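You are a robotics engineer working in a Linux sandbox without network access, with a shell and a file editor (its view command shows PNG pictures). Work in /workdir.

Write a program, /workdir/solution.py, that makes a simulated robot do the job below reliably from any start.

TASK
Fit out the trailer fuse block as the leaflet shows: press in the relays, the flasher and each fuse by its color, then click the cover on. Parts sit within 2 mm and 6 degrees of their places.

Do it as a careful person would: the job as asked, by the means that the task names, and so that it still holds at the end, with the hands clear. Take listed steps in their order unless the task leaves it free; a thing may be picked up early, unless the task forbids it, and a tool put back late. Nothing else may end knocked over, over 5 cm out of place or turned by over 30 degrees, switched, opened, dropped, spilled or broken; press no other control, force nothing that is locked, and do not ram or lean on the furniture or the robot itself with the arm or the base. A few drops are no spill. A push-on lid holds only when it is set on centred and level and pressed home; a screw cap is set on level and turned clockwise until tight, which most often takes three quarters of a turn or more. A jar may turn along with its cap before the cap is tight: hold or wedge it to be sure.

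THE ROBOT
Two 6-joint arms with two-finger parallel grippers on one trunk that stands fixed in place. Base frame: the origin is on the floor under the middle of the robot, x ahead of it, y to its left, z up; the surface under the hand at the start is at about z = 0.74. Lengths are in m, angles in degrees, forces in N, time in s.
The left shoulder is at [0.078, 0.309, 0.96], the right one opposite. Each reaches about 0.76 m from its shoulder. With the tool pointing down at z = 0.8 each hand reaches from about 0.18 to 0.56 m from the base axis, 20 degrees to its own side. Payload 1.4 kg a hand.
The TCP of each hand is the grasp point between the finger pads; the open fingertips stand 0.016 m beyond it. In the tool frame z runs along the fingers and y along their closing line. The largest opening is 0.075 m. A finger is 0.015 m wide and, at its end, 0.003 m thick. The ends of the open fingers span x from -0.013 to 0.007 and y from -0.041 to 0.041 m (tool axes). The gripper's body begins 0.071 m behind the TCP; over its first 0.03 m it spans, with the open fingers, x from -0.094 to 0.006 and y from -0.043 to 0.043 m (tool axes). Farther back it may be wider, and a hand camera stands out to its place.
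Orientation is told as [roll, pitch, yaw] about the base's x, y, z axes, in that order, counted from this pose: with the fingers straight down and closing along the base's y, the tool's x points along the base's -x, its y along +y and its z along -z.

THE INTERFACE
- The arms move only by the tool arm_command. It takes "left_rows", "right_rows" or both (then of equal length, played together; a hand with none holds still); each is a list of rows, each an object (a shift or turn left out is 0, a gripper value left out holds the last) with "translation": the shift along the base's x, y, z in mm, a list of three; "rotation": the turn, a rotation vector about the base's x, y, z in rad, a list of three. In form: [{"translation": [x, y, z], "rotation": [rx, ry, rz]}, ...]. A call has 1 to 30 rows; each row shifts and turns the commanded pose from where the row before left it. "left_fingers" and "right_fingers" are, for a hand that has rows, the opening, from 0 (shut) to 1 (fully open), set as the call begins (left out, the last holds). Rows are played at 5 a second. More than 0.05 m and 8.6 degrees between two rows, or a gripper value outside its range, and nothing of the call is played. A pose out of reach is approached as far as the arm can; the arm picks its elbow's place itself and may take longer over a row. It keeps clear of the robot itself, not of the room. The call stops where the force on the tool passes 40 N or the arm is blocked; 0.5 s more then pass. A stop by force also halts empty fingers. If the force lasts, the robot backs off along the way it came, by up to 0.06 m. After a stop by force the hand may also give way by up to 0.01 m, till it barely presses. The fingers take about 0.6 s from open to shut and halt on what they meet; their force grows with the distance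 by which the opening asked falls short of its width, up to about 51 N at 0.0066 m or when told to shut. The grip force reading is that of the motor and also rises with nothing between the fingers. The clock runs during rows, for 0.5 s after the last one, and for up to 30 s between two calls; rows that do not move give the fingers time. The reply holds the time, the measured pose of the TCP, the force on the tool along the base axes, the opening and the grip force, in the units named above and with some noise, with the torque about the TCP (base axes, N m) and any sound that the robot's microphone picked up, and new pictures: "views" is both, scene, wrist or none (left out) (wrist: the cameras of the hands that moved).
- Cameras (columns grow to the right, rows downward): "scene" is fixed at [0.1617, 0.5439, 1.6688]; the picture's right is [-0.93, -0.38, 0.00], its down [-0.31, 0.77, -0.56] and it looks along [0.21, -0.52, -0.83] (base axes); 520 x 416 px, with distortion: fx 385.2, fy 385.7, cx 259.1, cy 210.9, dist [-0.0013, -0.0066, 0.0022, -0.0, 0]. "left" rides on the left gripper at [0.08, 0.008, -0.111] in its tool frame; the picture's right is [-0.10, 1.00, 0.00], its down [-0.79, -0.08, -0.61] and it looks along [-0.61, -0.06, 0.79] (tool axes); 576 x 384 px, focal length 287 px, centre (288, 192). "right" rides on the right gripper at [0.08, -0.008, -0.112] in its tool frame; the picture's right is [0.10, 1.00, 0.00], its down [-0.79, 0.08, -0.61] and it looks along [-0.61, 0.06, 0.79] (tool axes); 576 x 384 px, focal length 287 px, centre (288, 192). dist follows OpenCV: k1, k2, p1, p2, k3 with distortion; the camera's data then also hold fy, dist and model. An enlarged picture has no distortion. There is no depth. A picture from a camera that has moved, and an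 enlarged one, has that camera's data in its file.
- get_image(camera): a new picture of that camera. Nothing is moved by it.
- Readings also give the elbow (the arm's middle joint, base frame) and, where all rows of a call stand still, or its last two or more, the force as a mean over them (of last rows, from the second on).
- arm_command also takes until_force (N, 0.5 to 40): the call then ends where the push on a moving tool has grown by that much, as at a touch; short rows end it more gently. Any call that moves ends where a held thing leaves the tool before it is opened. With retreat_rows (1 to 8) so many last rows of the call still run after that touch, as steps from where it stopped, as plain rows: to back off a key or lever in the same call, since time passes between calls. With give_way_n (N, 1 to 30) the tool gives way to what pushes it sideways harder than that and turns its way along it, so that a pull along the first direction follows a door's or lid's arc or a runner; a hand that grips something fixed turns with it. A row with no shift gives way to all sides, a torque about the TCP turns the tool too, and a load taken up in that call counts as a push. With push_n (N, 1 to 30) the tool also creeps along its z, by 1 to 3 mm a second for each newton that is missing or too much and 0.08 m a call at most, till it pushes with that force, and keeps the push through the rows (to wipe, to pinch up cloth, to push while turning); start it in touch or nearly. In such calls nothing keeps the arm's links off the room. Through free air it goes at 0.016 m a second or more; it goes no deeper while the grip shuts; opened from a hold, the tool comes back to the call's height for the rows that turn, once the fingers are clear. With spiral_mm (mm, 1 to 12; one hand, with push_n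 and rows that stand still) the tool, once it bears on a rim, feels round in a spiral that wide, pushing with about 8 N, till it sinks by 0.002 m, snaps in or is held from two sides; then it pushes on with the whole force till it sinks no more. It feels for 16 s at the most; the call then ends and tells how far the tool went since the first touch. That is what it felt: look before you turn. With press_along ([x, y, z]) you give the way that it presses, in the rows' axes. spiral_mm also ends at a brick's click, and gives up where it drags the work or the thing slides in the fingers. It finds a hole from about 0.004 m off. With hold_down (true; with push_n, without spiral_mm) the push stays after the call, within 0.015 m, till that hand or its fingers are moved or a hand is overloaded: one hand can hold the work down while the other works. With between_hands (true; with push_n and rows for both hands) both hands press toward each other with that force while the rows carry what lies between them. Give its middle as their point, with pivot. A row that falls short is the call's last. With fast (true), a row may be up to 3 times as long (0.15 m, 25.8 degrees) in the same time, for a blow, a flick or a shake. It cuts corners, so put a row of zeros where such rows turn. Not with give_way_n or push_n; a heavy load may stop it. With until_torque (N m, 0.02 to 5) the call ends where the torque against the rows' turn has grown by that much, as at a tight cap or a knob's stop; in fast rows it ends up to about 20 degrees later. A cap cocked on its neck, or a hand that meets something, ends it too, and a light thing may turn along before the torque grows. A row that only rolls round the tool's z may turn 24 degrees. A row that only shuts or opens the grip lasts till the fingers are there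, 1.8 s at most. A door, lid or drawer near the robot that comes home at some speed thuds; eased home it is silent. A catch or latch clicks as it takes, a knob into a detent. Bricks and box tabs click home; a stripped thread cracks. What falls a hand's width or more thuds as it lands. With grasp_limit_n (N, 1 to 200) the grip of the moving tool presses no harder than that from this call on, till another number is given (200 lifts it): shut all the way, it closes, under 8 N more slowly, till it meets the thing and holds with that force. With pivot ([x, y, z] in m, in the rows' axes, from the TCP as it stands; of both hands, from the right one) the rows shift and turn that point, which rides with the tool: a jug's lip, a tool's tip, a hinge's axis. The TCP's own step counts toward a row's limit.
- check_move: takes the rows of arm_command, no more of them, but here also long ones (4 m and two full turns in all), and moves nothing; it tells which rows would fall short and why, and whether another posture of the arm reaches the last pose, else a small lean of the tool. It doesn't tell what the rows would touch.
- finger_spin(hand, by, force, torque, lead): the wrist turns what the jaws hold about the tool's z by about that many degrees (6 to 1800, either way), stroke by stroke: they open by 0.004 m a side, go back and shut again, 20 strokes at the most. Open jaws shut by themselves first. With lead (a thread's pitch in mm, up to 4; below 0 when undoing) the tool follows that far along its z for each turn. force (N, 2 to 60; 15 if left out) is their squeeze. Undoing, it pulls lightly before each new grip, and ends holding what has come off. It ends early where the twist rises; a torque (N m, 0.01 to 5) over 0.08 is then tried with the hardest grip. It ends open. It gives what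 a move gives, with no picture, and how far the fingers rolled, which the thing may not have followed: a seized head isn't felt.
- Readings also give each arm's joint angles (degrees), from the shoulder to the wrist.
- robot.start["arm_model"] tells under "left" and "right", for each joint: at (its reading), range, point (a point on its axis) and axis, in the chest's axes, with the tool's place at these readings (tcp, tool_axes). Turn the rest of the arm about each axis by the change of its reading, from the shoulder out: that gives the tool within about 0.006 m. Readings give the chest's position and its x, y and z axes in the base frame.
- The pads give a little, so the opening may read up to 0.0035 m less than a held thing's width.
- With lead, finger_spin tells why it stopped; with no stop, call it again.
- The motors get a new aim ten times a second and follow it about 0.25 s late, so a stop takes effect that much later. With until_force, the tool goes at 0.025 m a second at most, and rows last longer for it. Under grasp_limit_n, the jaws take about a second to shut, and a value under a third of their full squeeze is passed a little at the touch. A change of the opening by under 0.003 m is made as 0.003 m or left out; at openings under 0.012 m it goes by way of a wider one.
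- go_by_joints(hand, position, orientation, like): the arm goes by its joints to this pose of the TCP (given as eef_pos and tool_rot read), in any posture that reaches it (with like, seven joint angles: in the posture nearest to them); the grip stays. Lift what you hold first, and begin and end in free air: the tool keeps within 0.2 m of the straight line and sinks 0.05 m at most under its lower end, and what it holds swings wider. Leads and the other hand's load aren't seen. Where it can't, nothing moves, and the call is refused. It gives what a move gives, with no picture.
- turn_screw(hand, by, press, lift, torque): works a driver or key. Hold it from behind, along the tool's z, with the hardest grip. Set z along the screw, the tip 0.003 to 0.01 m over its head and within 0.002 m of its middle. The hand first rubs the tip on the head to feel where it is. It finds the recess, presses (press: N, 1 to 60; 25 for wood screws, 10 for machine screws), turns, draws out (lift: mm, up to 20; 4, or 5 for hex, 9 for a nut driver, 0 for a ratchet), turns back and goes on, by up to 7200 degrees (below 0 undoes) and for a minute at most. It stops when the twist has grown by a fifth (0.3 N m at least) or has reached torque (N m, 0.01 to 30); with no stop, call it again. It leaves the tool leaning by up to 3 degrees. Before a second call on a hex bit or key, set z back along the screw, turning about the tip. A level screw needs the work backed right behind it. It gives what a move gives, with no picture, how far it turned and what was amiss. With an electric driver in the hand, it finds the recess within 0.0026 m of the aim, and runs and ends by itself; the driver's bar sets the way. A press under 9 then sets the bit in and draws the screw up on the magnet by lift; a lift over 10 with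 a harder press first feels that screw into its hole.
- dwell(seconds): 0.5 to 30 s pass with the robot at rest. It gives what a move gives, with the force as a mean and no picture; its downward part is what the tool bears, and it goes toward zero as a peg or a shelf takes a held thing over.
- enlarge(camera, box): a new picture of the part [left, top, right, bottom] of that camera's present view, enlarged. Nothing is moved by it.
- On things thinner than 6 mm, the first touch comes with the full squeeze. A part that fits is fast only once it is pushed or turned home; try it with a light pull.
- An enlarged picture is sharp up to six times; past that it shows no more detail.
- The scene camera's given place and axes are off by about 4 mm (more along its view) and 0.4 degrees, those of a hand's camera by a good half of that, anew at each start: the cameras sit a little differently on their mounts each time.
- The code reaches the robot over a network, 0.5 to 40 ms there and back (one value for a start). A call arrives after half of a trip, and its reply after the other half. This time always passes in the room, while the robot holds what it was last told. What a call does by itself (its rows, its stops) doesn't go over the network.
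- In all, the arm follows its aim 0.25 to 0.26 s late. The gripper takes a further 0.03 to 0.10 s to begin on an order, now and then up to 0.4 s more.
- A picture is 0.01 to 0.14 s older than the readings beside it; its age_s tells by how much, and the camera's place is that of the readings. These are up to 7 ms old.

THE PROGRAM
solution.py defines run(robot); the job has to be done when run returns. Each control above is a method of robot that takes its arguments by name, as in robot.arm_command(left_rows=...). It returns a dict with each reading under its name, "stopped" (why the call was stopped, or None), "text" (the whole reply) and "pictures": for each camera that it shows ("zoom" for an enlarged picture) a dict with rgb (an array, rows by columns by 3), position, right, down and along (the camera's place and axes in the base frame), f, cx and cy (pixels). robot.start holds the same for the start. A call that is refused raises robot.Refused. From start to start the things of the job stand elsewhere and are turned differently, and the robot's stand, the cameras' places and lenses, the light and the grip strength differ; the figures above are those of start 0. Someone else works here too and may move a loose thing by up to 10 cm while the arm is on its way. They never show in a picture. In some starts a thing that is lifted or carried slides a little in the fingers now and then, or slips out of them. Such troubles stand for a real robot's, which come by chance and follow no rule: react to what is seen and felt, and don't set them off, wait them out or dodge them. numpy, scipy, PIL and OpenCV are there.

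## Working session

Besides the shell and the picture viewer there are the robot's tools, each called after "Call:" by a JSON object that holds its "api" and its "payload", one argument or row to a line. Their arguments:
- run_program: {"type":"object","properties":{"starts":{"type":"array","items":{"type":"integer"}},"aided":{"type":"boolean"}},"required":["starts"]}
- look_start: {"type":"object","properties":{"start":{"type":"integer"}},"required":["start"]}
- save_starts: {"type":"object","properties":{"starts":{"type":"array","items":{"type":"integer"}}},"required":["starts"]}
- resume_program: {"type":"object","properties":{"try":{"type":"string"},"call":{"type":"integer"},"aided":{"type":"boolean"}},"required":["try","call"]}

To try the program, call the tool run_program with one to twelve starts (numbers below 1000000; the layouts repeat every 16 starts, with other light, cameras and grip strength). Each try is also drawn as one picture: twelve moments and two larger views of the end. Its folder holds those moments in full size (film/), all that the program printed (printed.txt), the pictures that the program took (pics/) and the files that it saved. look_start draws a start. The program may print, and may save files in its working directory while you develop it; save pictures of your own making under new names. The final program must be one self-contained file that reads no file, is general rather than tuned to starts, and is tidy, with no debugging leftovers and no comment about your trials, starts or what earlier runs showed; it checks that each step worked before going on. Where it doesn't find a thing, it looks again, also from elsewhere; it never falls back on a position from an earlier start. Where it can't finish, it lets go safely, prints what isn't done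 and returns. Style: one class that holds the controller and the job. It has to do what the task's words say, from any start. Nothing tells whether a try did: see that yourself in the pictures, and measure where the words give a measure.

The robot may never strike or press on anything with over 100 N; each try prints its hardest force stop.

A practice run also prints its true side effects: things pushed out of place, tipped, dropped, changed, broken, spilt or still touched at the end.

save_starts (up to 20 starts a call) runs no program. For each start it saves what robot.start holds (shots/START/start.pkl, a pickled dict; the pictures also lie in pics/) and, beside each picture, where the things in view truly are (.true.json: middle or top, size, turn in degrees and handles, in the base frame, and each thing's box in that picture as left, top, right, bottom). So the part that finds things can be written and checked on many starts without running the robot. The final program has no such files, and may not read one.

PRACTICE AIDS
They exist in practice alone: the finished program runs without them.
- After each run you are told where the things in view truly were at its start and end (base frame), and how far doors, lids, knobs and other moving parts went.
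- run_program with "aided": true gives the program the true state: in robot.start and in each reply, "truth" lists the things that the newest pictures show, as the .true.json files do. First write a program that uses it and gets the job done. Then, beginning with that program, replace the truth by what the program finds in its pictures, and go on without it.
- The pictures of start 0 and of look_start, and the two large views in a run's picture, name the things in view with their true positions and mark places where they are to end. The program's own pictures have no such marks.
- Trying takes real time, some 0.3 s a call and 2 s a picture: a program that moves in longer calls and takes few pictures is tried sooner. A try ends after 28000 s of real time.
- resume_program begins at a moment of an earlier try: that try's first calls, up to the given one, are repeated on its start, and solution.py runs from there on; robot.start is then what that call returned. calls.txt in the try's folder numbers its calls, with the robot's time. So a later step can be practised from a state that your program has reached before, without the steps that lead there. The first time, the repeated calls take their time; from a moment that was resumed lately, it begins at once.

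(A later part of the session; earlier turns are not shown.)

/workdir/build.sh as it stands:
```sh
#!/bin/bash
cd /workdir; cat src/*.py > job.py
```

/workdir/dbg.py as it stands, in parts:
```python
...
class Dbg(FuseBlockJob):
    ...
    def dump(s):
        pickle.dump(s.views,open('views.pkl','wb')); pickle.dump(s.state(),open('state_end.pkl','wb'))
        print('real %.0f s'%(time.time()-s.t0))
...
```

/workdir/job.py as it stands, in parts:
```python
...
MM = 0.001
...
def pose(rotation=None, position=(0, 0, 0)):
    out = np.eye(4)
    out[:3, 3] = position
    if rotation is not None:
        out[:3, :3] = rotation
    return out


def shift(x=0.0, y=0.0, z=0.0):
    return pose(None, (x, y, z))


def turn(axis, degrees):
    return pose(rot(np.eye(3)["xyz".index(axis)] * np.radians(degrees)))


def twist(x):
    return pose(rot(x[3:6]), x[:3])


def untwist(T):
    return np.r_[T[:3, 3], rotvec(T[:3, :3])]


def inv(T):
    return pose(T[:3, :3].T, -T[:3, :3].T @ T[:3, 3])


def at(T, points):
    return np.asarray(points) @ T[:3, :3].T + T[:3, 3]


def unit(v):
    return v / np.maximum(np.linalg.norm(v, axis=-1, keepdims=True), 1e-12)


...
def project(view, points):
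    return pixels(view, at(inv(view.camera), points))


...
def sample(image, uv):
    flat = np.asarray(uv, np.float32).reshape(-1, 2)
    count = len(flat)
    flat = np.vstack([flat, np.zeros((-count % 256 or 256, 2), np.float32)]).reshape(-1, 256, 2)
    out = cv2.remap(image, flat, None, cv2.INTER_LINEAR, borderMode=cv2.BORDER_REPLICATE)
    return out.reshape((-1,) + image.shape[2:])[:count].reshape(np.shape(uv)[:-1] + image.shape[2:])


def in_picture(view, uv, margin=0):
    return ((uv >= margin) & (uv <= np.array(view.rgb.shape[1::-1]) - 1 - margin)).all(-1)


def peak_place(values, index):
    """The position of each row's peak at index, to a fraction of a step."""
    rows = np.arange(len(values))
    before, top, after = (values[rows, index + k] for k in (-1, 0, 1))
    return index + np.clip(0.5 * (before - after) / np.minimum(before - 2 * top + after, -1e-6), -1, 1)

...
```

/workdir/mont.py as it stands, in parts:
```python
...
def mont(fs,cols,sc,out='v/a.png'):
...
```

```bash
cd /workdir; cat src/m_core.py src/n_cal.py; cat solution.py
```

```text
# ---------------------------------------------------------------- the job

class FuseBlockJob:
    """Controller and job. Poses are 4 x 4 matrices in the base frame, corrected by the calibration."""

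    def __init__(self, robot):
        self.robot = robot
        self.readings = {}
        self.arms = {hand: SimpleNamespace(
            motors=None, aim=None, trend=np.zeros(6), friction=np.array([-FRICTION, FRICTION]),
            offsets=np.zeros(6), mount=nominal_mount(hand), opening=1.0, fingertips=None) for hand in HANDS}
        self.block = self.leaflet = None
        self.sightings = []
        self.note(robot.start)

    # ------------------------------------------------------------ readings

    def note(self, reply):
        self.readings.update(reply)
        for hand, arm in self.arms.items():
            turned = Rotation.from_euler("xyz", self.readings[f"{hand}_tool_rot"], degrees=True).as_matrix()
            motors = inverse(hand, pose(turned, self.readings[f"{hand}_eef_pos"]) @ DOWN)
            told = np.delete(self.readings[f"{hand}_joint angles"], 2)
            motors = np.where(abs(motors - told) < 0.3, (motors + told) / 2, told)
            if arm.motors is not None:
                moved = motors - arm.motors
                arm.trend = np.clip(arm.trend + np.where(abs(moved) > 0.09, moved / 0.125, 0), -1, 1)
            arm.motors = motors
        return reply

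    def links(self, hand):
        arm = self.arms[hand]
        return arm.motors + arm.offsets + give(hand, arm.motors, arm.trend)

    def tool(self, hand):
        return forward(hand, self.links(hand))

    def gap(self, hand):
        return self.readings[f"{hand}_finger_gap"]

    def force(self, hand):
        return np.array(self.readings[f"{hand}_wrist_force"])

    def look(self, hand, point=None, zoom=1.0):
        """A picture from a hand's camera, enlarged about a point if zoom is over 1."""
        arm, tool = self.arms[hand], self.tool(hand)
        view = SimpleNamespace(hand=hand, tool=tool, camera=tool @ arm.mount, motors=arm.motors, trend=arm.trend,
                               gap=self.gap(hand))
        whole = self.robot.start["pictures"][hand]
        if zoom > 1:
            size = np.array(whole["rgb"].shape[1::-1])
            view.f, view.centre = whole["f"], size / 2
            box = (size / zoom).astype(int)
            corner = np.clip(project(view, point) - box / 2, 0, size - box).astype(int)
            picture = self.robot.enlarge(camera=hand, box=[int(v) for v in (*corner, *(corner + box))])["pictures"]["zoom"]
        else:
            picture = self.robot.get_image(camera=hand)["pictures"][hand]
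        view.rgb, view.f, view.centre = picture["rgb"], picture["f"], np.array([picture["cx"], picture["cy"]]) - 0.5
        return view

    # ------------------------------------------------------------ motion

    def motors_for(self, hand, links, trend=0.0):
        return links - self.arms[hand].offsets - give(hand, links, trend)

    def anchor(self, hand):
        """Sets the arm's aim to where it stands, so that the aim is known."""
        arm = self.arms[hand]
        motors = np.clip(arm.motors, LOWEST, HIGHEST)
        T = forward(hand, motors)
        angles = Rotation.from_matrix((T @ DOWN)[:3, :3]).as_euler("xyz", degrees=True)
        self.note(self.robot.go_by_joints(hand=hand, position=T[:3, 3].tolist(), orientation=angles.tolist()))
        arm.aim = motors

    def send(self, hand, aims, opening=None, **options):
        """Plays joint aims, one to a row. False if the arm was stopped or fell short."""
        arm = self.arms[hand]
        if arm.aim is None:
            self.anchor(hand)
        if opening is not None:
            arm.opening = options[f"{hand}_fingers"] = float(np.clip(opening / WIDEST, 0, 1))
        aims = np.clip(aims, LOWEST + 0.3, HIGHEST - 0.3)
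        rows, last = [], forward(hand, arm.aim)
        for T in (forward(hand, aim) for aim in aims):
            move, turning = T[:3, 3] - last[:3, 3], rotvec(T[:3, :3] @ last[:3, :3].T)
            pieces = int(max(np.linalg.norm(move) / 0.049, np.linalg.norm(turning) / np.radians(8.5))) + 1
            rows += [{"translation": (move / pieces / MM).tolist(), "rotation": (turning / pieces).tolist()}] * pieces
            last = T
        for first in range(0, len(rows), 30):
            reply = self.note(self.robot.arm_command(**{f"{hand}_rows": rows[first:first + 30]}, **options))
            options.pop(f"{hand}_fingers", None)
            if reply["stopped"] or "short" in reply["text"]:
                self.trace("stopped", hand, reply["stopped"], reply["text"])
                arm.aim = None
                return False
        arm.aim = aims[-1]
        return True

    def follow(self, hand, path, **options):
        """Leads the links along a path of joint angles, each aim ahead of its joint by the friction."""
        arm = self.arms[hand]
        start, last, trend, aims = arm.motors, self.links(hand), arm.trend, []
        for links in path:
            way = np.clip((links - last) / 0.04, -1, 1)
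            trend = np.clip(trend + (links - last) / 0.125, -1, 1)
            aims.append(self.motors_for(hand, links, trend) + abs(way) * np.where(way > 0, *arm.friction[::-1]))
            last = links
        return self.send(hand, aims, **options)

    def line(self, hand, start, goal, pace=0.03, turning=7.0):
        """Joint angles along a straight way, a row's worth apart."""
        count = int(max(np.linalg.norm(goal[:3, 3] - start[:3, 3]) / pace, angle_between(start, goal) / turning)) + 1
        return inverse(hand, np.array([between(start, goal, (k + 1) / count) for k in range(count)]))

    def swing(self, hand, start, goal):
        """Joint angles along the way on which all joints turn evenly."""
        first, last = inverse(hand, start), inverse(hand, goal)
        fine = np.linspace(first, last, 13)
        poses = [forward(hand, q) for q in fine]
        count = max(max(np.linalg.norm(a[:3, 3] - b[:3, 3]) / 0.042, angle_between(a, b) / 7.5)
                    for a, b in zip(poses, poses[1:])) * 12
        return np.linspace(first, last, int(max(count, abs(last - first).max() / 12)) + 2)[1:]

    def glide(self, hand, goal, pace=0.02, **options):
        path = self.line(hand, self.tool(hand), goal, pace)
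        return not np.isnan(path).any() and self.follow(hand, path, **options)

    def settle(self, hand, goal, point=(0, 0, 0), within=(0.5, 0.5, 0.5), degrees=1.0, tries=6):
        """Nudges joint by joint until the given point of the tool lies within so many mm of its place."""
        arm = self.arms[hand]
        scale = np.r_[np.array(within) * MM, [np.radians(degrees)] * 3]
        boost = np.zeros(6)
        for attempt in range(tries + 1):
            links = self.links(hand)
            tool = forward(hand, links)
            error = np.r_[at(goal, point) - at(tool, point), rotvec(goal[:3, :3] @ tool[:3, :3].T)] / scale
            self.trace("settle", (error * scale / np.r_[[MM] * 3, [np.radians(1)] * 3]).round(2))
            if abs(error).max() < 1 or attempt == tries:
                break
            J = jacobian(hand, links, at(tool, point)) * np.radians(1) / scale[:, None]
            steps = self.fewest_steps(J, error)
            way = np.sign(steps)
            slack = PLAY * (way - arm.trend) * abs(way) * [1, 0, 0, 0, 0.5, 1]
            lead = np.where(way > 0, *arm.friction[::-1]) * abs(way)
            before, aim = arm.motors, arm.motors + steps + slack + lead + boost * (boost * way > 0)
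            if not self.send(hand, [aim]):
                return False
            moved = (arm.motors - before) * way
            self.trace("  steps", steps.round(2), "moved", (arm.motors - before - slack).round(2), "lag", (aim - arm.motors).round(2))
            for j in np.flatnonzero(way):
                if moved[j] > 0.12:
                    side = int(way[j] > 0)
                    arm.friction[side, j] += 0.4 * (aim[j] - arm.motors[j] - arm.friction[side, j])
            boost = np.where((moved < 0.08) & (way != 0), boost * (boost * way > 0) + 0.15 * way * FRICTION, 0)
        return abs(error).max() < 1

    @staticmethod
    def fewest_steps(J, error):
        """The joint steps that best remove the error, when every joint that moves adds some scatter."""
        best = None
        for used in itertools.product((0, 1), repeat=6):
            A = J * used
            steps = np.linalg.solve(A.T @ A + 0.05 * np.eye(6), A.T @ error)
            cost = ((A @ steps - error) ** 2).sum() + 0.05 * steps @ steps + ((A * SCATTER) ** 2).sum()
            if any(used) and (best is None or cost < best[0]):
                best = cost, steps
        return best[1]

    def fingers(self, hand, opening, **options):
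        arm = self.arms[hand]
        return self.send(hand, [arm.motors], opening, **options)

    # ------------------------------------------------------------ calibration

    def sight_block(self, view, span=0.04):
        """Finds the block in a view and keeps the sighting for the calibration."""
        fit = find_block(view, inv(view.camera) @ self.block, span)
        if fit:
            self.sightings.append(SimpleNamespace(hand=view.hand, fit=fit,
                                                  links=view.motors + give(view.hand, view.motors, view.trend)))
        return fit

    def calibrate(self):
        """Fits the joints' offsets, the cameras' mounts and the block's place to all sightings."""
        slop = np.diag(np.r_[[0.6 * MM] * 3, [np.radians(0.12)] * 3] ** 2)
        whiten = [np.linalg.inv(np.linalg.cholesky(slop + s.fit.spread)) for s in self.sightings]
        doubt = np.r_[0.8, 0.7, 0.7, 2.5, 2.5, 2.5, [1.7 * MM] * 3, [np.radians(0.25)] * 3]

        def unpack(x):
            arms = {hand: (y[:6], nominal_mount(hand) @ twist(y[6:])) for hand, y in zip(HANDS, x[4:].reshape(2, 12))}
            return shift(*x[:3]) @ turn("z", x[3]), arms

        def misfit(x):
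            block, arms = unpack(x)
            out = [x[4:] / np.tile(doubt, 2), [(x[2] - TABLE_Z - BLOCK_HEIGHT) / (1.0 * MM), x[3] / 10]]
            for s, W in zip(self.sightings, whiten):
                offsets, mount = arms[s.hand]
                out.append(W @ untwist(inv(forward(s.hand, s.links + offsets) @ mount @ s.fit.pose) @ block))
            for hand, arm in self.arms.items():
                if arm.fingertips is not None:
                    tips = at(inv(arms[hand][1]), FINGERTIPS)
                    out.append((tips[:, :2] / tips[:, 2:] - arm.fingertips).ravel() / 0.0015)
            return np.concatenate(out)

        x = least_squares(misfit, np.r_[self.block[:3, 3], yaw_of(self.block), np.zeros(24)],
                          x_scale=np.r_[[MM] * 3, 1, doubt, doubt], loss="soft_l1", f_scale=2.5).x
        self.block, arms = unpack(x)
        for hand, arm in self.arms.items():
            arm.offsets, arm.mount = arms[hand]
        self.trace("calibrated", x[:4], "rms", misfit(x)[26:].std(), [(y[:6].round(2), (y[6:9] / MM).round(1)) for y in x[4:].reshape(2, 12)])

    def view_pose(self, hand, target, distance, yaw, lean, side=0.0, row=100):
        """The tool's pose from which its camera sees the target at this distance, in this picture row."""
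        T = turn("z", yaw) @ turn("x", side) @ tool_pose((0, 0, 0), 0, lean)
        ray = unit(np.array([0, (row - 192) / 287, 1]))
        return shift(*(target - at(T @ self.arms[hand].mount, ray * distance))) @ T

    def trace(self, *words):
        pass

    # ------------------------------------------------------------ learning the arms and the bench

    def fixtures(self):
        """Boxes round what stands fast: the robot's stand, the block on its board and the leaflets."""
        ground = self.block @ shift(z=-BLOCK_HEIGHT)
        boxes = STAND + [box(ground, (0.135, 0.245, 0.026)), box(ground, (0.113, 0.219, 2 * BLOCK_HEIGHT)),
                         box(ground @ shift(0.26, -0.23, 0.135), (0.2, 0.44, 0.28))]
        foot = ground @ shift(0.085, 0.24) if self.leaflet is None else self.leaflet
        length = 0.5 if self.leaflet is None else 0.44
        return boxes + [box(foot @ turn("y", LEAFLET_LEAN) @ shift(0.05, 0, 0.15), (0.1, length, 0.32))]

    def block_viewpoints(self, hand):
        """A few poses that see the block, with the wrist's joints set very differently."""
        target = at(self.block, [-0.012, 0, 0])
        choices = list(itertools.product((0.24, 0.29, 0.34, 0.39, 0.44, 0.5), range(-135, 91, 15),
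                                         (-10, 5, 20, 35, 50), (-30, -15, 0, 15, 30)))
        poses = np.array([self.view_pose(hand, target, *choice) for choice in choices])
        q = inverse(hand, poses)
        distance = np.array(choices)[:, 0]
        eyes = (poses @ self.arms[hand].mount)[:, :3, 3]
        ok = (joint_room(q) > 6) & (poses[:, 2, 3] > 0.87) & ((eyes - target)[:, 2] / distance > 0.55)
        ok[ok] = clearance(hand, poses[ok], hand_balls(WIDEST), self.fixtures()) > 0.025
        poses, q, distance = poses[ok], q[ok], distance[ok]
        low, high = np.percentile(q[:, 3:], [5, 95], axis=0)
        low, high = np.maximum(low, [0, 60, -70]), np.minimum(high, [80, 120, 70])
        chosen = []
        for wish in ((0.2, 0.2, 0), (0.9, 0.8, 0.2), (0.1, 1, 0.5), (0.9, 0, 0.7), (0.4, 0.6, 1)):
            off = (q[:, 3:] - low) / (high - low) - wish
            chosen.append(poses[((off ** 2) @ [0.5, 1, 2] + 3 * distance).argmin()])
        return chosen

    def learn_arm(self, hand):
        """Calibrates one arm and its camera on the block and on its own fingertips."""
        arm, views = self.arms[hand], []
        for T in self.block_viewpoints(hand):
            self.travel(hand, T)
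            views.append(self.look(hand))
            centre = self.block[:3, 3]
            zoom = np.linalg.norm(views[-1].camera[:3, 3] - centre) / 0.18
            if self.sight_block(self.look(hand, centre, zoom), 0.06):
                self.calibrate()
        tips = find_fingertips(views, arm.mount)
        if tips is not None:
            arm.fingertips = (tips - views[0].centre) / views[0].f
            self.calibrate()
        return tips is not None and sum(s.hand == hand for s in self.sightings) >= 3

    def travel(self, hand, goal, **options):
        return self.follow(hand, self.swing(hand, self.tool(hand), goal), **options)

import sys; sys.path.insert(0,'/workdir')
from dbg import *
def body(j):
    quickcal(j); j.checkpoint('cal')
    things=j.robot.start['truth']
    h='left'
    for name in('cube relay','flasher can','maxi fuse'):
        c=[t for t in things if t['name']==name and t['tilt']>45]
        t=min(c,key=lambda t:np.hypot(t['centre'][0]-.35,t['centre'][1]-.15)); P=np.array(t['centre']); j.trace(t)
        for yaw,lean in((-110,25),(-65,-10),(-20,30),(25,-10),(60,20)):
            T=j.view_pose(h,P,.17,yaw,lean,0,105)
            if joint_room(inverse(h,T))<4: continue
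            T[2,3]=max(T[2,3],.81)
            j.go(h,T); j.look(h,P,4.5)
    j.go(h,tool_pose((.27,.3,.93)))
    h='right'; rng=np.random.default_rng(0)
    T=j.block@tool_pose((0,0,.06),0,20); j.go(h,T)
    for k in range(8):
        T=shift(*rng.normal(0,1.5*MM,3))@T; j.trace('goal',k)
        j.settle(h,T,(0,0,.035),(.4,.25,.6),1.0,8)
run=main(body)
```

```bash
cd /workdir; cat mont.py; python3 - <<'E'
import pickle,sys
sys.path.insert(0,'/workdir')
import numpy as np, cv2
from mont import mont
for r in ('008_start7','008_start3'):
    V=pickle.load(open(f'runs/{r}/views.pkl','rb'))
    B=[v for v in V if v.who=='body']
    print(r,len(V),len(B),[v.rgb.shape for v in B][:2])
V=pickle.load(open('runs/008_start7/views.pkl','rb'))
B=[v for v in V if v.who=='body']
mont([v.rgb[...,::-1].copy() for v in B],4,0.65)
E
grep -n "name" runs/008_start7/trace.txt runs/008_start3/trace.txt
```

```text
import cv2,numpy as np,glob,sys
# mont.py rundir cols scale idx...
def mont(fs,cols,sc,out='v/a.png'):
    ims=[]
    for f in fs:
        im=cv2.imread(f) if isinstance(f,str) else f
        if sc!=1: im=cv2.resize(im,None,fx=sc,fy=sc,interpolation=cv2.INTER_AREA if sc<1 else cv2.INTER_CUBIC)
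        im=im.copy()
        if isinstance(f,str): cv2.putText(im,f.split('/')[-1][:-4],(4,14),0,.45,(0,255,255),1)
        ims.append(im)
    H=max(i.shape[0] for i in ims);W=max(i.shape[1] for i in ims)
    rows=(len(ims)+cols-1)//cols
    o=np.zeros((H*rows,W*cols,3),np.uint8)
    for k,i in enumerate(ims): o[k//cols*H:k//cols*H+i.shape[0],k%cols*W:k%cols*W+i.shape[1]]=i
    cv2.imwrite(out,o)
if __name__=='__main__':
    d=sorted(glob.glob(f'runs/{sys.argv[1]}*'))[-1]
    fs=[f for f in sorted(glob.glob(d+'/pics/*.png')) if '000_' not in f]
    if len(sys.argv)>4: fs=[fs[int(i)] for i in sys.argv[4:]]
    print(len(fs)); mont(fs,int(sys.argv[2]),float(sys.argv[3]))
008_start7 36 15 [(384, 576, 3), (384, 576, 3)]
008_start3 33 12 [(384, 576, 3), (384, 576, 3)]
runs/008_start7/trace.txt:17:#37 t43.4 {'name': 'cube relay', 'centre': [0.441, 0.157, 0.754], 'size': [0.028, 0.028, 0.037], 'yaw': 134.0, 'tilt': 90, 'foot_top_z': [0.74, 0.768]}
runs/008_start7/trace.txt:18:#47 t56.9 {'name': 'flasher can', 'centre': [0.446, 0.267, 0.755], 'size': [0.031, 0.031, 0.041], 'yaw': 70.0, 'tilt': 91, 'foot_top_z': [0.737, 0.773]}
runs/008_start7/trace.txt:19:#57 t72.1 {'name': 'maxi fuse', 'centre': [0.3, 0.187, 0.744], 'size': [0.009, 0.029, 0.034], 'yaw': -44.0, 'tilt': 88, 'foot_top_z': [0.739, 0.749]}
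runs/008_start3/trace.txt:17:#37 t44.5 {'name': 'cube relay', 'centre': [0.37, 0.074, 0.754], 'size': [0.028, 0.028, 0.037], 'yaw': -163.0, 'tilt': 90, 'foot_top_z': [0.74, 0.768]}
runs/008_start3/trace.txt:18:#47 t57.5 {'name': 'flasher can', 'centre': [0.479, -0.034, 0.755], 'size': [0.031, 0.031, 0.041], 'yaw': -22.0, 'tilt': 91, 'foot_top_z': [0.738, 0.772]}
runs/008_start3/trace.txt:19:#51 t66.3 {'name': 'maxi fuse', 'centre': [0.257, 0.098, 0.744], 'size': [0.009, 0.029, 0.034], 'yaw': 33.0, 'tilt': 88, 'foot_top_z': [0.739, 0.749]}
```

View /workdir/v/a.png

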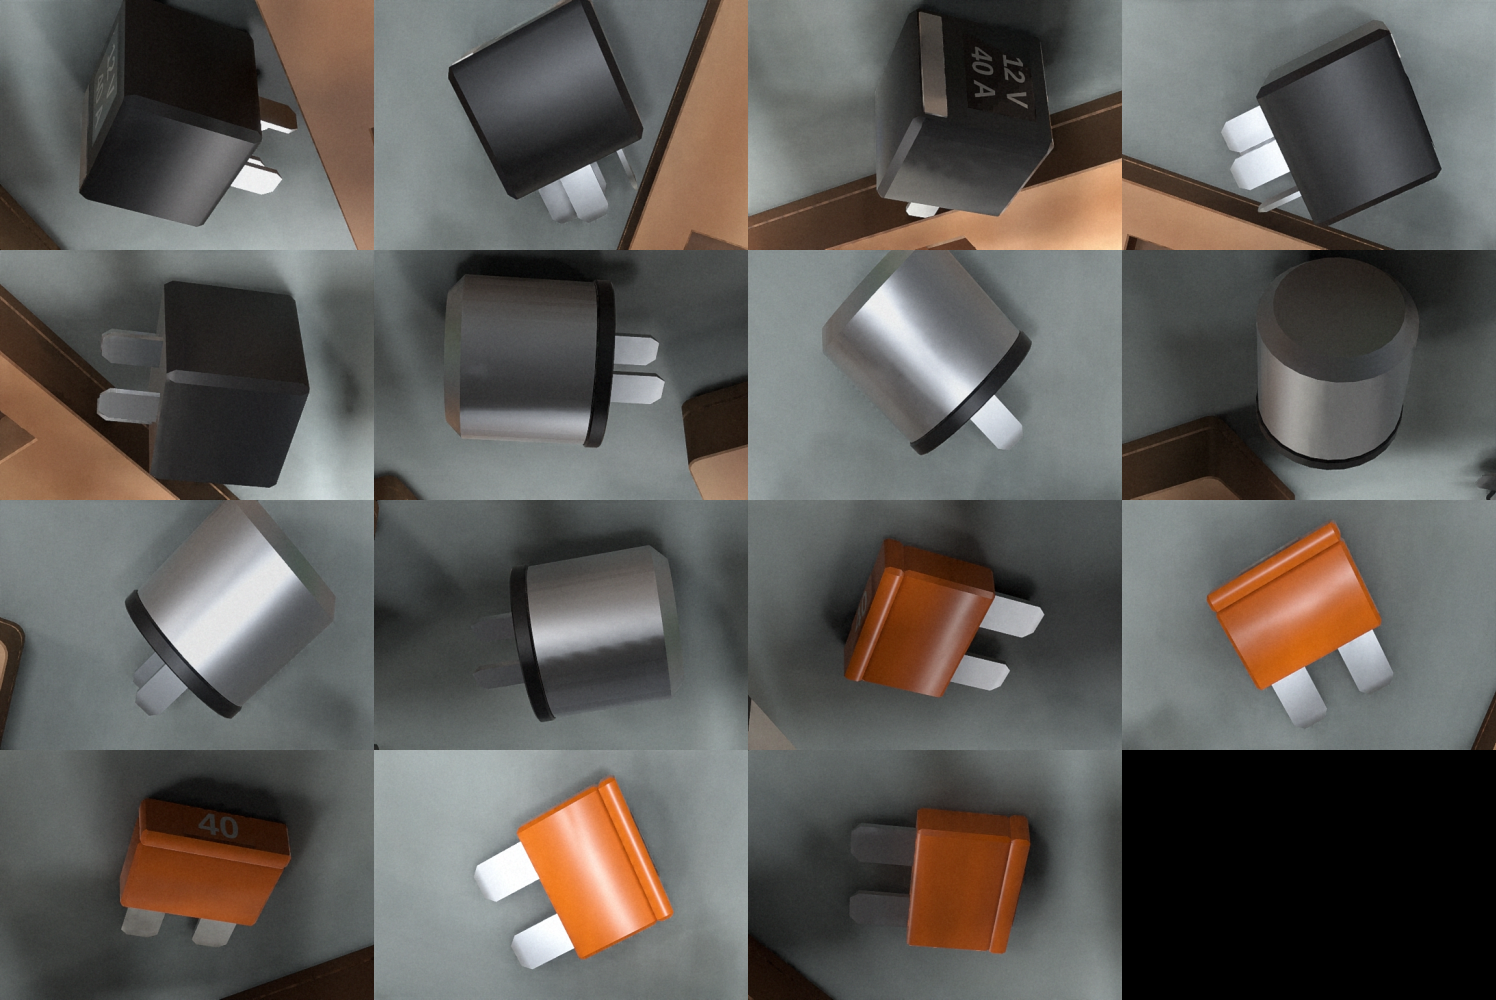

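View /workdir/start0/pics/000_scene.png

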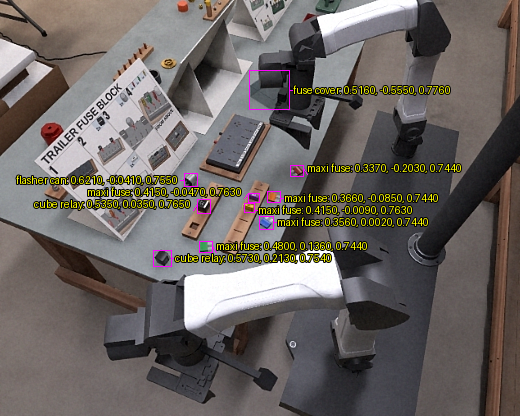

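```bash
cd /workdir; cat > src/d_parts.py <<'E'

# ---------------------------------------------------------------- the parts
# A part's frame is the block's when it is seated, with its origin in the middle of the body's underside.

def slab(half_x, half_y, low, high, bevel=0.0, x=0.0, y=0.0, rim=0.0):
    """The corners, in mm, of a box whose upright edges are cut by bevel and whose top edges by rim."""
    return [(x + sx * (half_x - inset - a), y + sy * (half_y - inset - b), z)
            for z, inset in ((low, 0), (high - rim, 0), (high, rim))
            for sx in (-1, 1) for sy in (-1, 1) for a, b in ((bevel, 0), (0, bevel))]


def drum(*levels):
    return [(r * np.cos(a), r * np.sin(a), z) for r, z in levels for a in np.arange(32) * np.pi / 16]


def blade(x, y, width, length, crosswise=False):
    corners = [(s * (width / 2 - cut), t * 0.4, z) for cut, z in ((0, 0), (0, 1.5 - length), (1.2, -length))
               for s in (-1, 1) for t in (-1, 1)]
    return [(x + (b if crosswise else a), y + (a if crosswise else b), z) for a, b, z in corners]


def solids(pieces, spacing=1.5):
    """A shape of convex pieces (material, corners in mm): their planes, and points along their edges."""
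    rows, planes = [], []
    for index, (_, corners) in enumerate(pieces):
        hull = ConvexHull(np.unique(np.round(corners, 4), axis=0) * MM)
        planes.append(np.unique(hull.equations.round(6), axis=0))
        for face, corner in itertools.product(range(len(hull.simplices)), range(3)):
            other = hull.neighbors[face, corner]
            first, second = hull.equations[[face, other], :3]
            if other > face and first @ second < 0.9995:
                a, b = hull.points[np.delete(hull.simplices[face], corner)]
                count = int(np.linalg.norm(b - a) / (spacing * MM) + 0.3)
                rows += [np.r_[a + (b - a) * (k + 0.5) / count, unit(b - a), first, second, index] for k in range(count)]
    rows = np.array(rows)
    return SimpleNamespace(points=rows[:, :3], tangents=rows[:, 3:6], faces=rows[:, 6:12].reshape(-1, 2, 3),
                           piece=rows[:, 12].astype(int), planes=planes,
                           material=np.array([material for material, _ in pieces]),
                           corners=np.vstack([corners for _, corners in pieces]) * MM)


FUSE = solids([("colour", slab(14.2, 4.0, 0, 18.6, 1.0)), ("colour", slab(14.6, 4.45, 18.6, 21.6, 0.8, rim=0.5))]
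              + [("blade", blade(x, 0, 8, 12.7)) for x in (-8.15, 8.15)])
RELAY = solids([("black", slab(14, 14, 0, 26, 1.5, rim=1.0)), ("white", slab(2, 11.5, 26, 26.2, x=-10.5)),
                ("blade", blade(8, 0, 6.3, 11, True))]
               + [("blade", blade(x, y, 6.3, 11)) for x, y in ((-1, -8.4), (-1, 8.4), (-7, 0))])
FLASHER = solids([("black", drum((15.5, 0), (15.5, 3))), ("can", drum((15, 3), (15, 27), (12, 30)))]
                 + [("blade", blade(0, y, 6.3, 11)) for y in (-6, 6)])


def pierced(planes, points, towards):
    """Whether the rays from the points in the given directions pass through the convex piece."""
    height, rate = points @ planes[:, :3].T + planes[:, 3], towards @ planes[:, :3].T
    meet = -height / np.where(abs(rate) < 1e-9, 1e-9, rate)
    return np.where(rate < 0, meet, 0).max(1) < np.where(rate >= 0, meet, 9).min(1)


def outline(shape, eye, screens=()):
    """The points of the shape's outline that an eye sees, with the edge's direction and its outward normal.

    All is in the shape's frame; screens are the planes of other convex things that may hide it."""
    towards = unit(eye - shape.points)
    facing = (shape.faces * towards[:, None]).sum(2) > 0
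    index = np.flatnonzero(facing[:, 0] != facing[:, 1])
    points, tangents, towards, piece = shape.points[index], shape.tangents[index], towards[index], shape.piece[index]
    normals = unit(np.cross(tangents, towards))
    normals *= np.sign((normals * shape.faces[index].sum(1)).sum(1))[:, None]
    beside, seen = points + normals * 0.3 * MM, np.linalg.norm(np.cross(tangents, towards), axis=1) > 0.3
    for k, planes in enumerate(shape.planes):
        alike = (shape.material[piece] == shape.material[k]) & (piece != k)
        seen &= ~(pierced(planes, points + towards * MM, towards) & (piece != k))
        seen &= ~(pierced(planes, beside + towards * 0.1, -towards) & alike)
    for planes in screens:
        seen &= ~pierced(planes, points + towards * MM, towards)
    return SimpleNamespace(points=points[seen], tangents=tangents[seen], normals=normals[seen], piece=piece[seen],
                           material=shape.material[piece[seen]])
E
cat > src/e_fit.py <<'E'

# ---------------------------------------------------------------- fitting shapes to pictures

def tones(view):
    """The picture with its darks spread, its colour differences stressed and its grain smoothed."""
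    if not hasattr(view, "tones"):
        root = np.sqrt(cv2.GaussianBlur(view.rgb.astype(np.float32), (0, 0), 0.7) + 8)
        grey = root.mean(2, keepdims=True)
        view.tones = (grey + 1.5 * (root - grey)) / np.float32(np.sqrt(3))
    return view.tones


def edge_maps(view, scale):
    """How clearly an edge runs through each pixel of the shrunk picture, for twelve directions of its normal."""
    small = cv2.resize(tones(view), None, fx=scale, fy=scale, interpolation=cv2.INTER_AREA)
    gx, gy = cv2.Scharr(small, -1, 1, 0) / 16, cv2.Scharr(small, -1, 0, 1) / 16
    xx, xy, yy = (gx * gx).sum(2), (gx * gy).sum(2), (gy * gy).sum(2)
    maps = []
    for angle in np.arange(12) * np.pi / 12:
        c, s = np.float32(np.cos(angle)), np.float32(np.sin(angle))
        across = np.maximum(c * c * xx + 2 * c * s * xy + s * s * yy, 0)
        clear = np.sqrt(across / (across + 0.5)) * (across / (xx + yy + 1e-6)) ** 4
        maps.append(cv2.GaussianBlur(clear, (0, 0), 0.8))
    return np.array(maps)


def screens_in(view, T):
    """The planes of what may hide things in this view, in the frame of the pose T."""
    return [planes @ inv(place) @ T for place, planes in getattr(view, "screens", ())]


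def match_outline(view, shape, guesses, reach, step=0.8 * MM):
    """Slides each guessed pose's outline over the picture, by up to reach. Gives (score, pose), the best first."""
    depth = np.linalg.norm(guesses[0][:3, 3] - view.camera[:3, 3])
    scale = min(1.0, depth / (view.f * step))
    span = int(reach * view.f / depth * scale) + 1
    maps = np.pad(edge_maps(view, scale), ((0, 0), (span, span), (span, span)), constant_values=0.15)
    windows = np.lib.stride_tricks.sliding_window_view(maps, (2 * span + 1, 2 * span + 1), axis=(1, 2))
    found = []
    for T in guesses:
        seen = outline(shape, at(inv(T), view.camera[:3, 3]), screens_in(view, T))
        uv = project(view, at(T, seen.points))
        along = project(view, at(T, seen.points + seen.tangents * MM)) - uv
        way = np.round(np.arctan2(along[:, 0], -along[:, 1]) * 12 / np.pi).astype(int) % 12
        u, v = np.round((uv + 0.5) * scale - 0.5).astype(int).T
        inside = (u >= 0) & (v >= 0) & (u < windows.shape[2]) & (v < windows.shape[1])
        weight = np.linalg.norm(along, axis=1) * depth / view.f / MM
        score = np.tensordot(weight[inside], windows[way[inside], v[inside], u[inside]] - 0.15, 1)
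        score /= np.sqrt(weight.sum() + 20)
        row, column = np.unravel_index(score.argmax(), score.shape)
        middle = at(inv(view.camera), T[:3, 3])
        moved = np.r_[np.array([column - span, row - span]) / scale / view.f * middle[2], 0]
        found.append((score.max(), shift(*view.camera[:3, :3] @ moved) @ T))
    return sorted(found, key=lambda one: -one[0])


def edge_offsets(view, T, seen, reach):
    """For each outline point, how far out along its normal the picture's edge lies, and how clear it is."""
    steps = np.linspace(-1, 1, 41) * (reach + 0.6 * MM)
    probes = (seen.points[:, None, None] + seen.normals[:, None, None] * steps[:, None, None]
              + seen.tangents[:, None, None] * np.array([[-0.5], [0], [0.5]]) * MM)
    uv = project(view, at(T, probes))
    pixel = np.linalg.norm(T[:3, 3] - view.camera[:3, 3]) / view.f
    width = max(0.8 * pixel, 0.15 * MM, reach / 8) / (steps[1] - steps[0])
    slope = gaussian_filter1d(sample(tones(view), uv).mean(2), width, axis=1, order=1, mode="nearest")
    slope = np.linalg.norm(slope, axis=2) * width * 2.5
    crest = np.zeros_like(slope, bool)
    crest[:, 1:-1] = (slope[:, 1:-1] >= slope[:, :-2]) & (slope[:, 1:-1] > slope[:, 2:])
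    clear = crest * slope / (slope + 0.8)
    best = np.clip((clear * np.exp(-0.5 * (steps / reach) ** 2)).argmax(1), 1, 39)
    inside = in_picture(view, uv[:, 20, 1], 3)
    return (steps[0] + peak_place(slope, best) * (steps[1] - steps[0]),
            np.clip(clear[np.arange(len(best)), best] * 2 - 0.25, 0, 1) * inside, inside)


def fit_shape(views, shape, T, doubt, home=None, reaches=(2, 1.5, 1, 0.7, 0.5)):
    """Refines a shape's pose on the edges of one or more views.

    doubt is the covariance, in the shape's frame, of its way from the expected pose (home)."""
    home = T if home is None else home
    prior = np.linalg.inv(doubt)
    for reach in np.array(reaches) * MM:
        rows = []
        for view in views:
            eye = view.camera[:3, 3]
            seen = outline(shape, at(inv(T), eye), screens_in(view, T))
            if len(seen.points) < 8:
                continue
            offset, clear, inside = edge_offsets(view, T, seen, reach)
            found = at(T, seen.points + seen.normals * offset[:, None])
            planes = unit(np.cross(found - eye, seen.tangents @ T[:3, :3].T))
            rows.append(np.c_[seen.points, planes, planes @ eye, clear, seen.piece][inside])
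        if sum(map(len, rows)) < 15:
            return None
        rows = np.vstack(rows)
        points, planes, level, clear, piece = rows[:, :3], rows[:, 3:6], rows[:, 6], rows[:, 7], rows[:, 8].astype(int)
        for k in range(5):
            local = planes @ T[:3, :3]
            miss = (at(T, points) * planes).sum(1) - level
            J = np.c_[local, np.cross(points, local)]
            weight = clear / (1 + (miss / (reach * (0.8 if k < 2 else 0.5))) ** 2) ** 2 / (0.4 * MM) ** 2
            information = J.T @ (J * weight[:, None]) + prior
            T = T @ twist(-np.linalg.solve(information, J.T @ (weight * miss) + prior @ untwist(inv(home) @ T)))
    hits = clear * np.exp(-0.5 * (miss / (0.25 * MM)) ** 2)
    away = untwist(inv(home) @ T)
    return SimpleNamespace(pose=T, spread=np.linalg.inv(information), quality=hits.mean(), hits=hits,
                           material=shape.material[piece], piece=piece, strain=away @ prior @ away)


def doubt_of(millimetres, degrees):
    return np.diag(np.r_[np.broadcast_to(millimetres, 3) * MM, np.radians(np.broadcast_to(degrees, 3))] ** 2)
E
./build.sh; cat > show.py <<'E'
import sys; sys.path.insert(0,'/workdir')
from job import *
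from mont import mont
import pickle
np.set_printoptions(precision=3,suppress=True,linewidth=200)
def overlay(v,items,scale=1,text=None):
    im=cv2.resize(v.rgb[...,::-1],None,fx=scale,fy=scale,interpolation=cv2.INTER_CUBIC).copy()
    for k,(shape,T) in enumerate(items):
        if T is None: continue
        s=outline(shape,at(inv(T),v.camera[:3,3]),screens_in(v,T))
        for u in (project(v,at(T,s.points))+.5)*scale-.5:
            if abs(u).max()<5000: cv2.circle(im,(int(u[0]*16),int(u[1]*16)),16,[(0,255,0),(255,0,255),(0,255,255),(255,255,0)][k%4],-1,cv2.LINE_AA,4)
    if text: cv2.putText(im,text,(4,18),0,.55,(0,255,255),2)
    return im
E
cat > t7.py <<'E'
from show import *
import time
out=[]
res={}
for r in('008_start7','008_start3'):
    V=[v for v in pickle.load(open(f'runs/{r}/views.pkl','rb')) if v.who=='body']
    C={'008_start7':[(RELAY,(.441,.157,.754),5),(FLASHER,(.446,.267,.755),5),(FUSE,(.3,.187,.744),5)],'008_start3':[(RELAY,(.37,.074,.754),5),(FLASHER,(.479,-.034,.755),2),(FUSE,(.257,.098,.744),5)]}[r]
    k=0
    for shape,P,n in C:
        vs=V[k:k+n];k+=n
        mid=(shape.corners.max(0)+shape.corners.min(0))/2
        G=[shift(*P)@turn('z',a)@turn('x',s)@shift(*-mid) for a in range(0,360,6) for s in((90,-90) if shape is RELAY else (90,))]
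        for v in vs:
            t=time.time(); f=match_outline(v,shape,G,.008); t1=time.time()
            fits=[fit_shape([v],shape,T,doubt_of(3,4)) for _,T in f[:4]]
            b=max(fits,key=lambda f:f.hits.sum()); 
            print(r,'%.2f %.2f'%(t1-t,time.time()-t1),[round(s,2) for s,_ in f[:4]],[round(x.quality,2) for x in fits],(at(b.pose,mid)-P)/MM,b.pose[:3,2],b.pose[:3,1])
            out.append(overlay(v,[(shape,b.pose)])); res.setdefault(len(shape.points),[]).append((v,b.pose))
pickle.dump(res,open('v/geo.pkl','wb'))
mont(out[:15],4,.7)
E
python3 t7.py
```

```text
008_start7 0.23 0.10 [np.float64(4.31), np.float64(4.14), np.float64(3.92), np.float64(3.77)] [np.float64(0.64), np.float64(0.53), np.float64(0.65), np.float64(0.56)] [0.92  0.758 0.367] [-0.715  0.698 -0.042] [ 0.055 -0.004 -0.999]
008_start7 0.22 0.14 [np.float64(4.18), np.float64(3.97), np.float64(3.72), np.float64(3.51)] [np.float64(0.88), np.float64(0.71), np.float64(0.89), np.float64(0.71)] [-0.356  0.681 -2.08 ] [-0.693  0.72  -0.028] [ 0.019 -0.02  -1.   ]
008_start7 0.25 0.17 [np.float64(4.02), np.float64(4.02), np.float64(3.55), np.float64(3.26)] [np.float64(0.59), np.float64(0.59), np.float64(0.58), np.float64(0.33)] [2.939 1.727 0.201] [-0.704  0.71   0.024] [-0.02   0.014 -1.   ]
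008_start7 0.23 0.15 [np.float64(4.54), np.float64(4.27), np.float64(3.95), np.float64(3.14)] [np.float64(0.87), np.float64(0.68), np.float64(0.87), np.float64(0.51)] [ 0.767  3.416 -1.848] [-0.689  0.725 -0.013] [ 0.01  -0.008 -1.   ]
008_start7 0.25 0.18 [np.float64(5.06), np.float64(5.04), np.float64(4.84), np.float64(4.28)] [np.float64(0.85), np.float64(0.85), np.float64(0.69), np.float64(0.69)] [-0.081  1.421  1.363] [-0.691  0.722  0.004] [ 0.     0.005 -1.   ]
008_start7 0.15 0.17 [np.float64(4.15), np.float64(3.67), np.float64(3.03), np.float64(2.76)] [np.float64(0.81), np.float64(0.44), np.float64(0.43), np.float64(0.79)] [-0.154  3.531 -0.106] [-0.887  0.461 -0.029] [0.008 0.078 0.997]
008_start7 0.13 0.17 [np.float64(3.75), np.float64(3.26), np.float64(2.37), np.float64(2.27)] [np.float64(0.8), np.float64(0.8), np.float64(0.3), np.float64(0.79)] [-0.146  2.423 -1.094] [-0.885  0.465 -0.013] [0.034 0.092 0.995]
008_start7 0.15 0.18 [np.float64(4.38), np.float64(4.13), np.float64(3.76), np.float64(3.42)] [np.float64(0.81), np.float64(0.81), np.float64(0.81), np.float64(0.81)] [1.009 4.235 1.791] [-0.888  0.459 -0.002] [-0.006 -0.007  1.   ]
008_start7 0.15 0.17 [np.float64(3.33), np.float64(2.84), np.float64(2.83), np.float64(2.52)] [np.float64(0.73), np.float64(0.73), np.float64(0.31), np.float64(0.3)] [-1.541  4.722 -1.354] [-0.886  0.462 -0.02 ] [0.033 0.107 0.994]
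008_start7 0.10 0.11 [np.float64(3.65), np.float64(3.44), np.float64(2.44), np.float64(2.39)] [np.float64(0.66), np.float64(0.66), np.float64(0.33), np.float64(0.66)] [-0.433  3.205  1.319] [-0.885  0.466 -0.021] [0.002 0.049 0.999]
008_start7 0.07 0.08 [np.float64(4.32), np.float64(3.72), np.float64(2.81), np.float64(2.47)] [np.float64(0.78), np.float64(0.78), np.float64(0.78), np.float64(0.4)] [ 1.063 -0.834  1.713] [-0.708  0.706  0.016] [0.046 0.023 0.999]
008_start7 0.07 0.09 [np.float64(4.79), np.float64(4.15), np.float64(2.92), np.float64(2.54)] [np.float64(0.69), np.float64(0.63), np.float64(0.69), np.float64(0.63)] [ 0.052 -1.385  2.094] [-0.727  0.686  0.027] [-0.029 -0.07   0.997]
008_start7 0.07 0.10 [np.float64(4.22), np.float64(3.95), np.float64(2.51), np.float64(2.29)] [np.float64(0.7), np.float64(0.76), np.float64(0.71), np.float64(0.41)] [2.337 0.51  1.276] [-0.704  0.71   0.027] [ 0.032 -0.007  0.999]
008_start7 0.08 0.10 [np.float64(5.35), np.float64(4.84), np.float64(3.37), np.float64(2.55)] [np.float64(0.9), np.float64(0.9), np.float64(0.9), np.float64(0.9)] [ 1.331  2.056 -1.496] [-0.72   0.694  0.013] [0.027 0.009 1.   ]
008_start7 0.08 0.08 [np.float64(4.56), np.float64(3.7), np.float64(2.87), np.float64(2.08)] [np.float64(0.77), np.float64(0.77), np.float64(0.77), np.float64(0.77)] [ 0.489 -0.621  2.464] [-0.716  0.698 -0.008] [-0.033 -0.023  0.999]
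008_start3 0.14 0.10 [np.float64(3.81), np.float64(3.68), np.float64(3.63), np.float64(3.14)] [np.float64(0.68), np.float64(0.68), np.float64(0.64), np.float64(0.63)] [ 5.329 -8.319 -1.569] [ 0.959  0.282 -0.001] [-0.006  0.019 -1.   ]
008_start3 0.14 0.09 [np.float64(4.68), np.float64(3.91), np.float64(3.55), np.float64(3.38)] [np.float64(0.87), np.float64(0.66), np.float64(0.66), np.float64(0.87)] [ 4.716 -4.823 -1.4  ] [0.958 0.286 0.002] [-0.001  0.01  -1.   ]
008_start3 0.16 0.10 [np.float64(2.63), np.float64(2.57), np.float64(2.4), np.float64(2.34)] [np.float64(0.64), np.float64(0.28), np.float64(0.36), np.float64(0.36)] [ 7.285 -5.519  1.008] [ 0.961  0.275 -0.008] [-0.006 -0.007 -1.   ]
008_start3 0.14 0.09 [np.float64(4.8), np.float64(3.99), np.float64(3.76), np.float64(3.53)] [np.float64(0.9), np.float64(0.49), np.float64(0.9), np.float64(0.52)] [ 4.29  -2.885 -2.225] [0.959 0.284 0.008] [ 0.008  0.001 -1.   ]
008_start3 0.18 0.11 [np.float64(4.02), np.float64(3.26), np.float64(3.0), np.float64(2.79)] [np.float64(0.66), np.float64(0.66), np.float64(0.66), np.float64(0.47)] [ 8.734 -2.65  -2.018] [0.962 0.273 0.027] [ 0.028  0.001 -1.   ]
008_start3 0.09 0.11 [np.float64(3.55), np.float64(3.37), np.float64(3.23), np.float64(3.07)] [np.float64(0.8), np.float64(0.42), np.float64(0.43), np.float64(0.46)] [ 3.539 -9.231 -1.801] [-0.162 -0.987 -0.009] [ 0.065 -0.019  0.998]
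008_start3 0.09 0.11 [np.float64(2.75), np.float64(2.67), np.float64(2.59), np.float64(2.55)] [np.float64(0.62), np.float64(0.62), np.float64(0.46), np.float64(0.62)] [ 4.876 -8.034  1.361] [-0.152 -0.988 -0.025] [ 0.054 -0.033  0.998]
008_start3 0.07 0.09 [np.float64(4.23), np.float64(3.37), np.float64(3.25), np.float64(2.28)] [np.float64(0.73), np.float64(0.73), np.float64(0.73), np.float64(0.63)] [ 5.493 -6.344 -0.007] [-0.85  -0.527  0.008] [0.007 0.005 1.   ]
008_start3 0.07 0.10 [np.float64(5.18), np.float64(4.42), np.float64(2.84), np.float64(2.61)] [np.float64(0.88), np.float64(0.88), np.float64(0.88), np.float64(0.56)] [ 5.486 -4.441  0.519] [-0.842 -0.533  0.077] [0.088 0.004 0.996]
008_start3 0.10 0.15 [np.float64(-0.03), np.float64(-0.13), np.float64(-0.16), np.float64(-0.26)] [np.float64(0.09), np.float64(0.09), np.float64(0.08), np.float64(0.09)] [ 1.905 -2.019  7.051] [-0.29  -0.957  0.031] [0.011 0.029 1.   ]
008_start3 0.11 0.14 [np.float64(4.52), np.float64(4.21), np.float64(2.92), np.float64(2.68)] [np.float64(0.8), np.float64(0.79), np.float64(0.59), np.float64(0.63)] [ 5.933 -1.516 -4.561] [-0.845 -0.533 -0.041] [-0.043 -0.01   0.999]
008_start3 0.06 0.08 [np.float64(3.87), np.float64(3.85), np.float64(2.11), np.float64(2.08)] [np.float64(0.83), np.float64(0.82), np.float64(0.83), np.float64(0.26)] [ 7.803 -1.731 -1.227] [-0.849 -0.528  0.016] [0.01  0.014 1.   ]
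```

View /workdir/v/a.png

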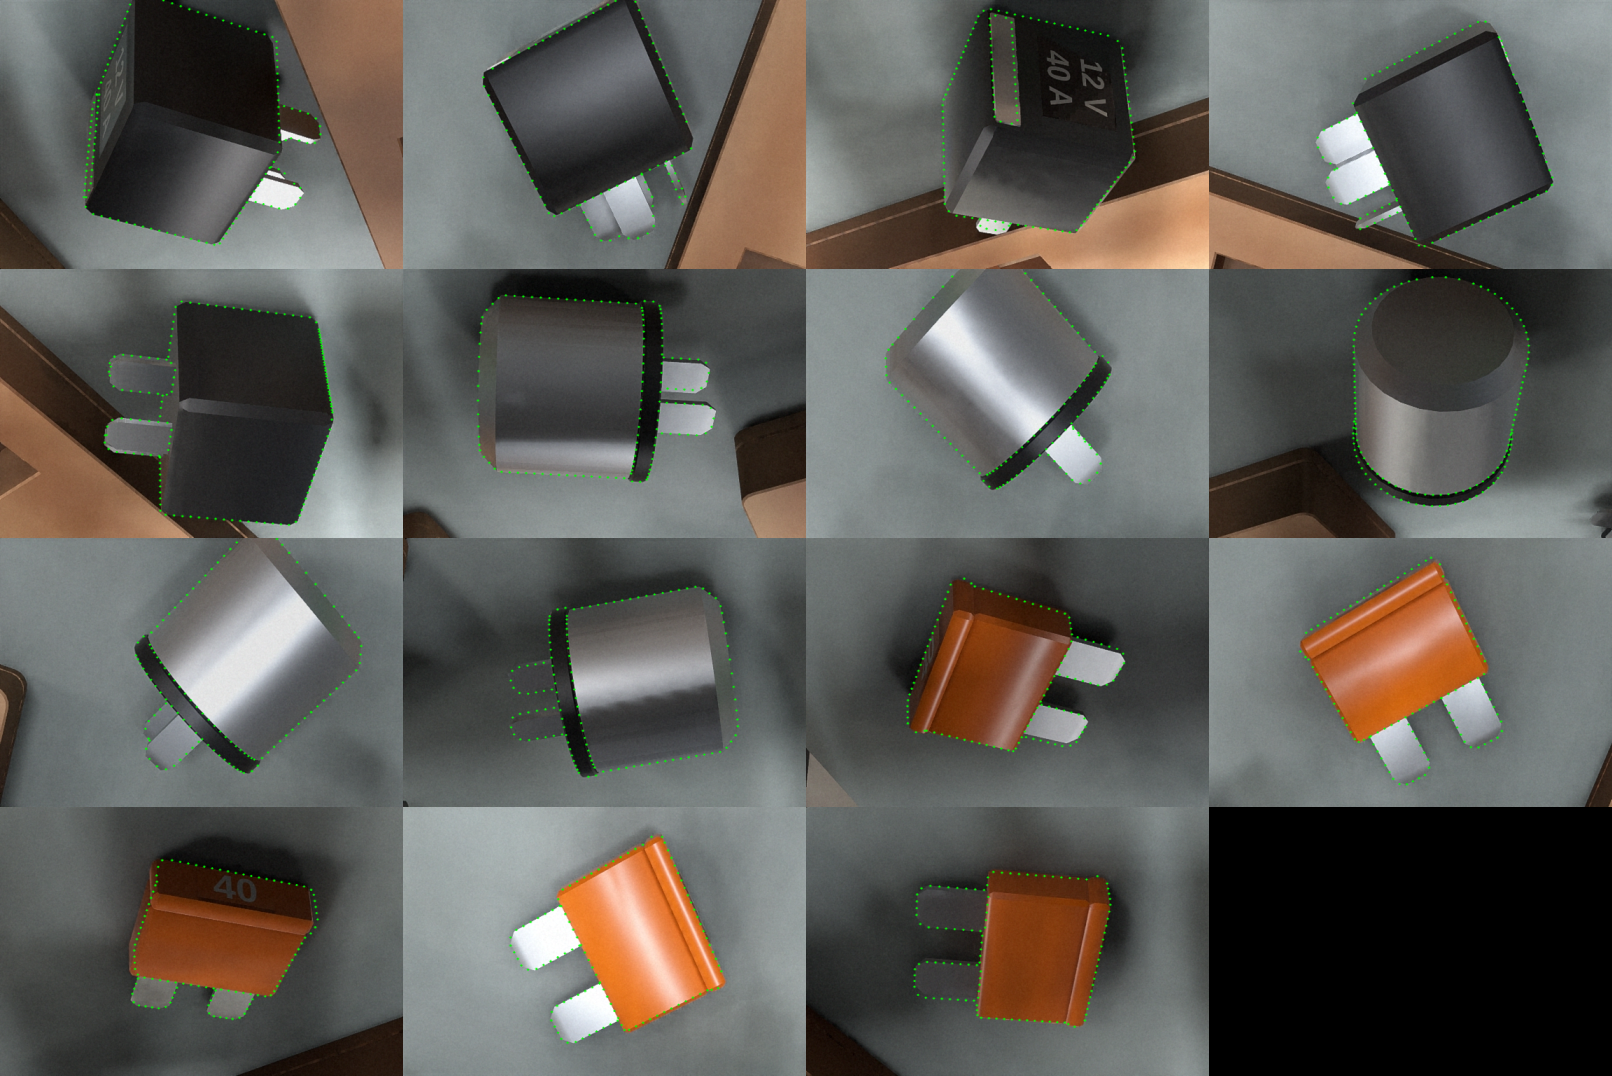

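```bash
cd /workdir; cat > t8.py <<'E'
from show import *
R=pickle.load(open('v/geo.pkl','rb'))
K=list(R)
ims=[]
for k,i in((2,0),(2,2),(2,4),(0,2),(0,4),(0,1)):
    v,T=R[K[k]][i]
    im=(255*(v.rgb[...,::-1]/255.)**.6).astype(np.uint8)[:,60:520]
    ims.append(im.copy())
mont(ims,3,1.3)
E
python3 t8.py
```

```text
(no output)
```

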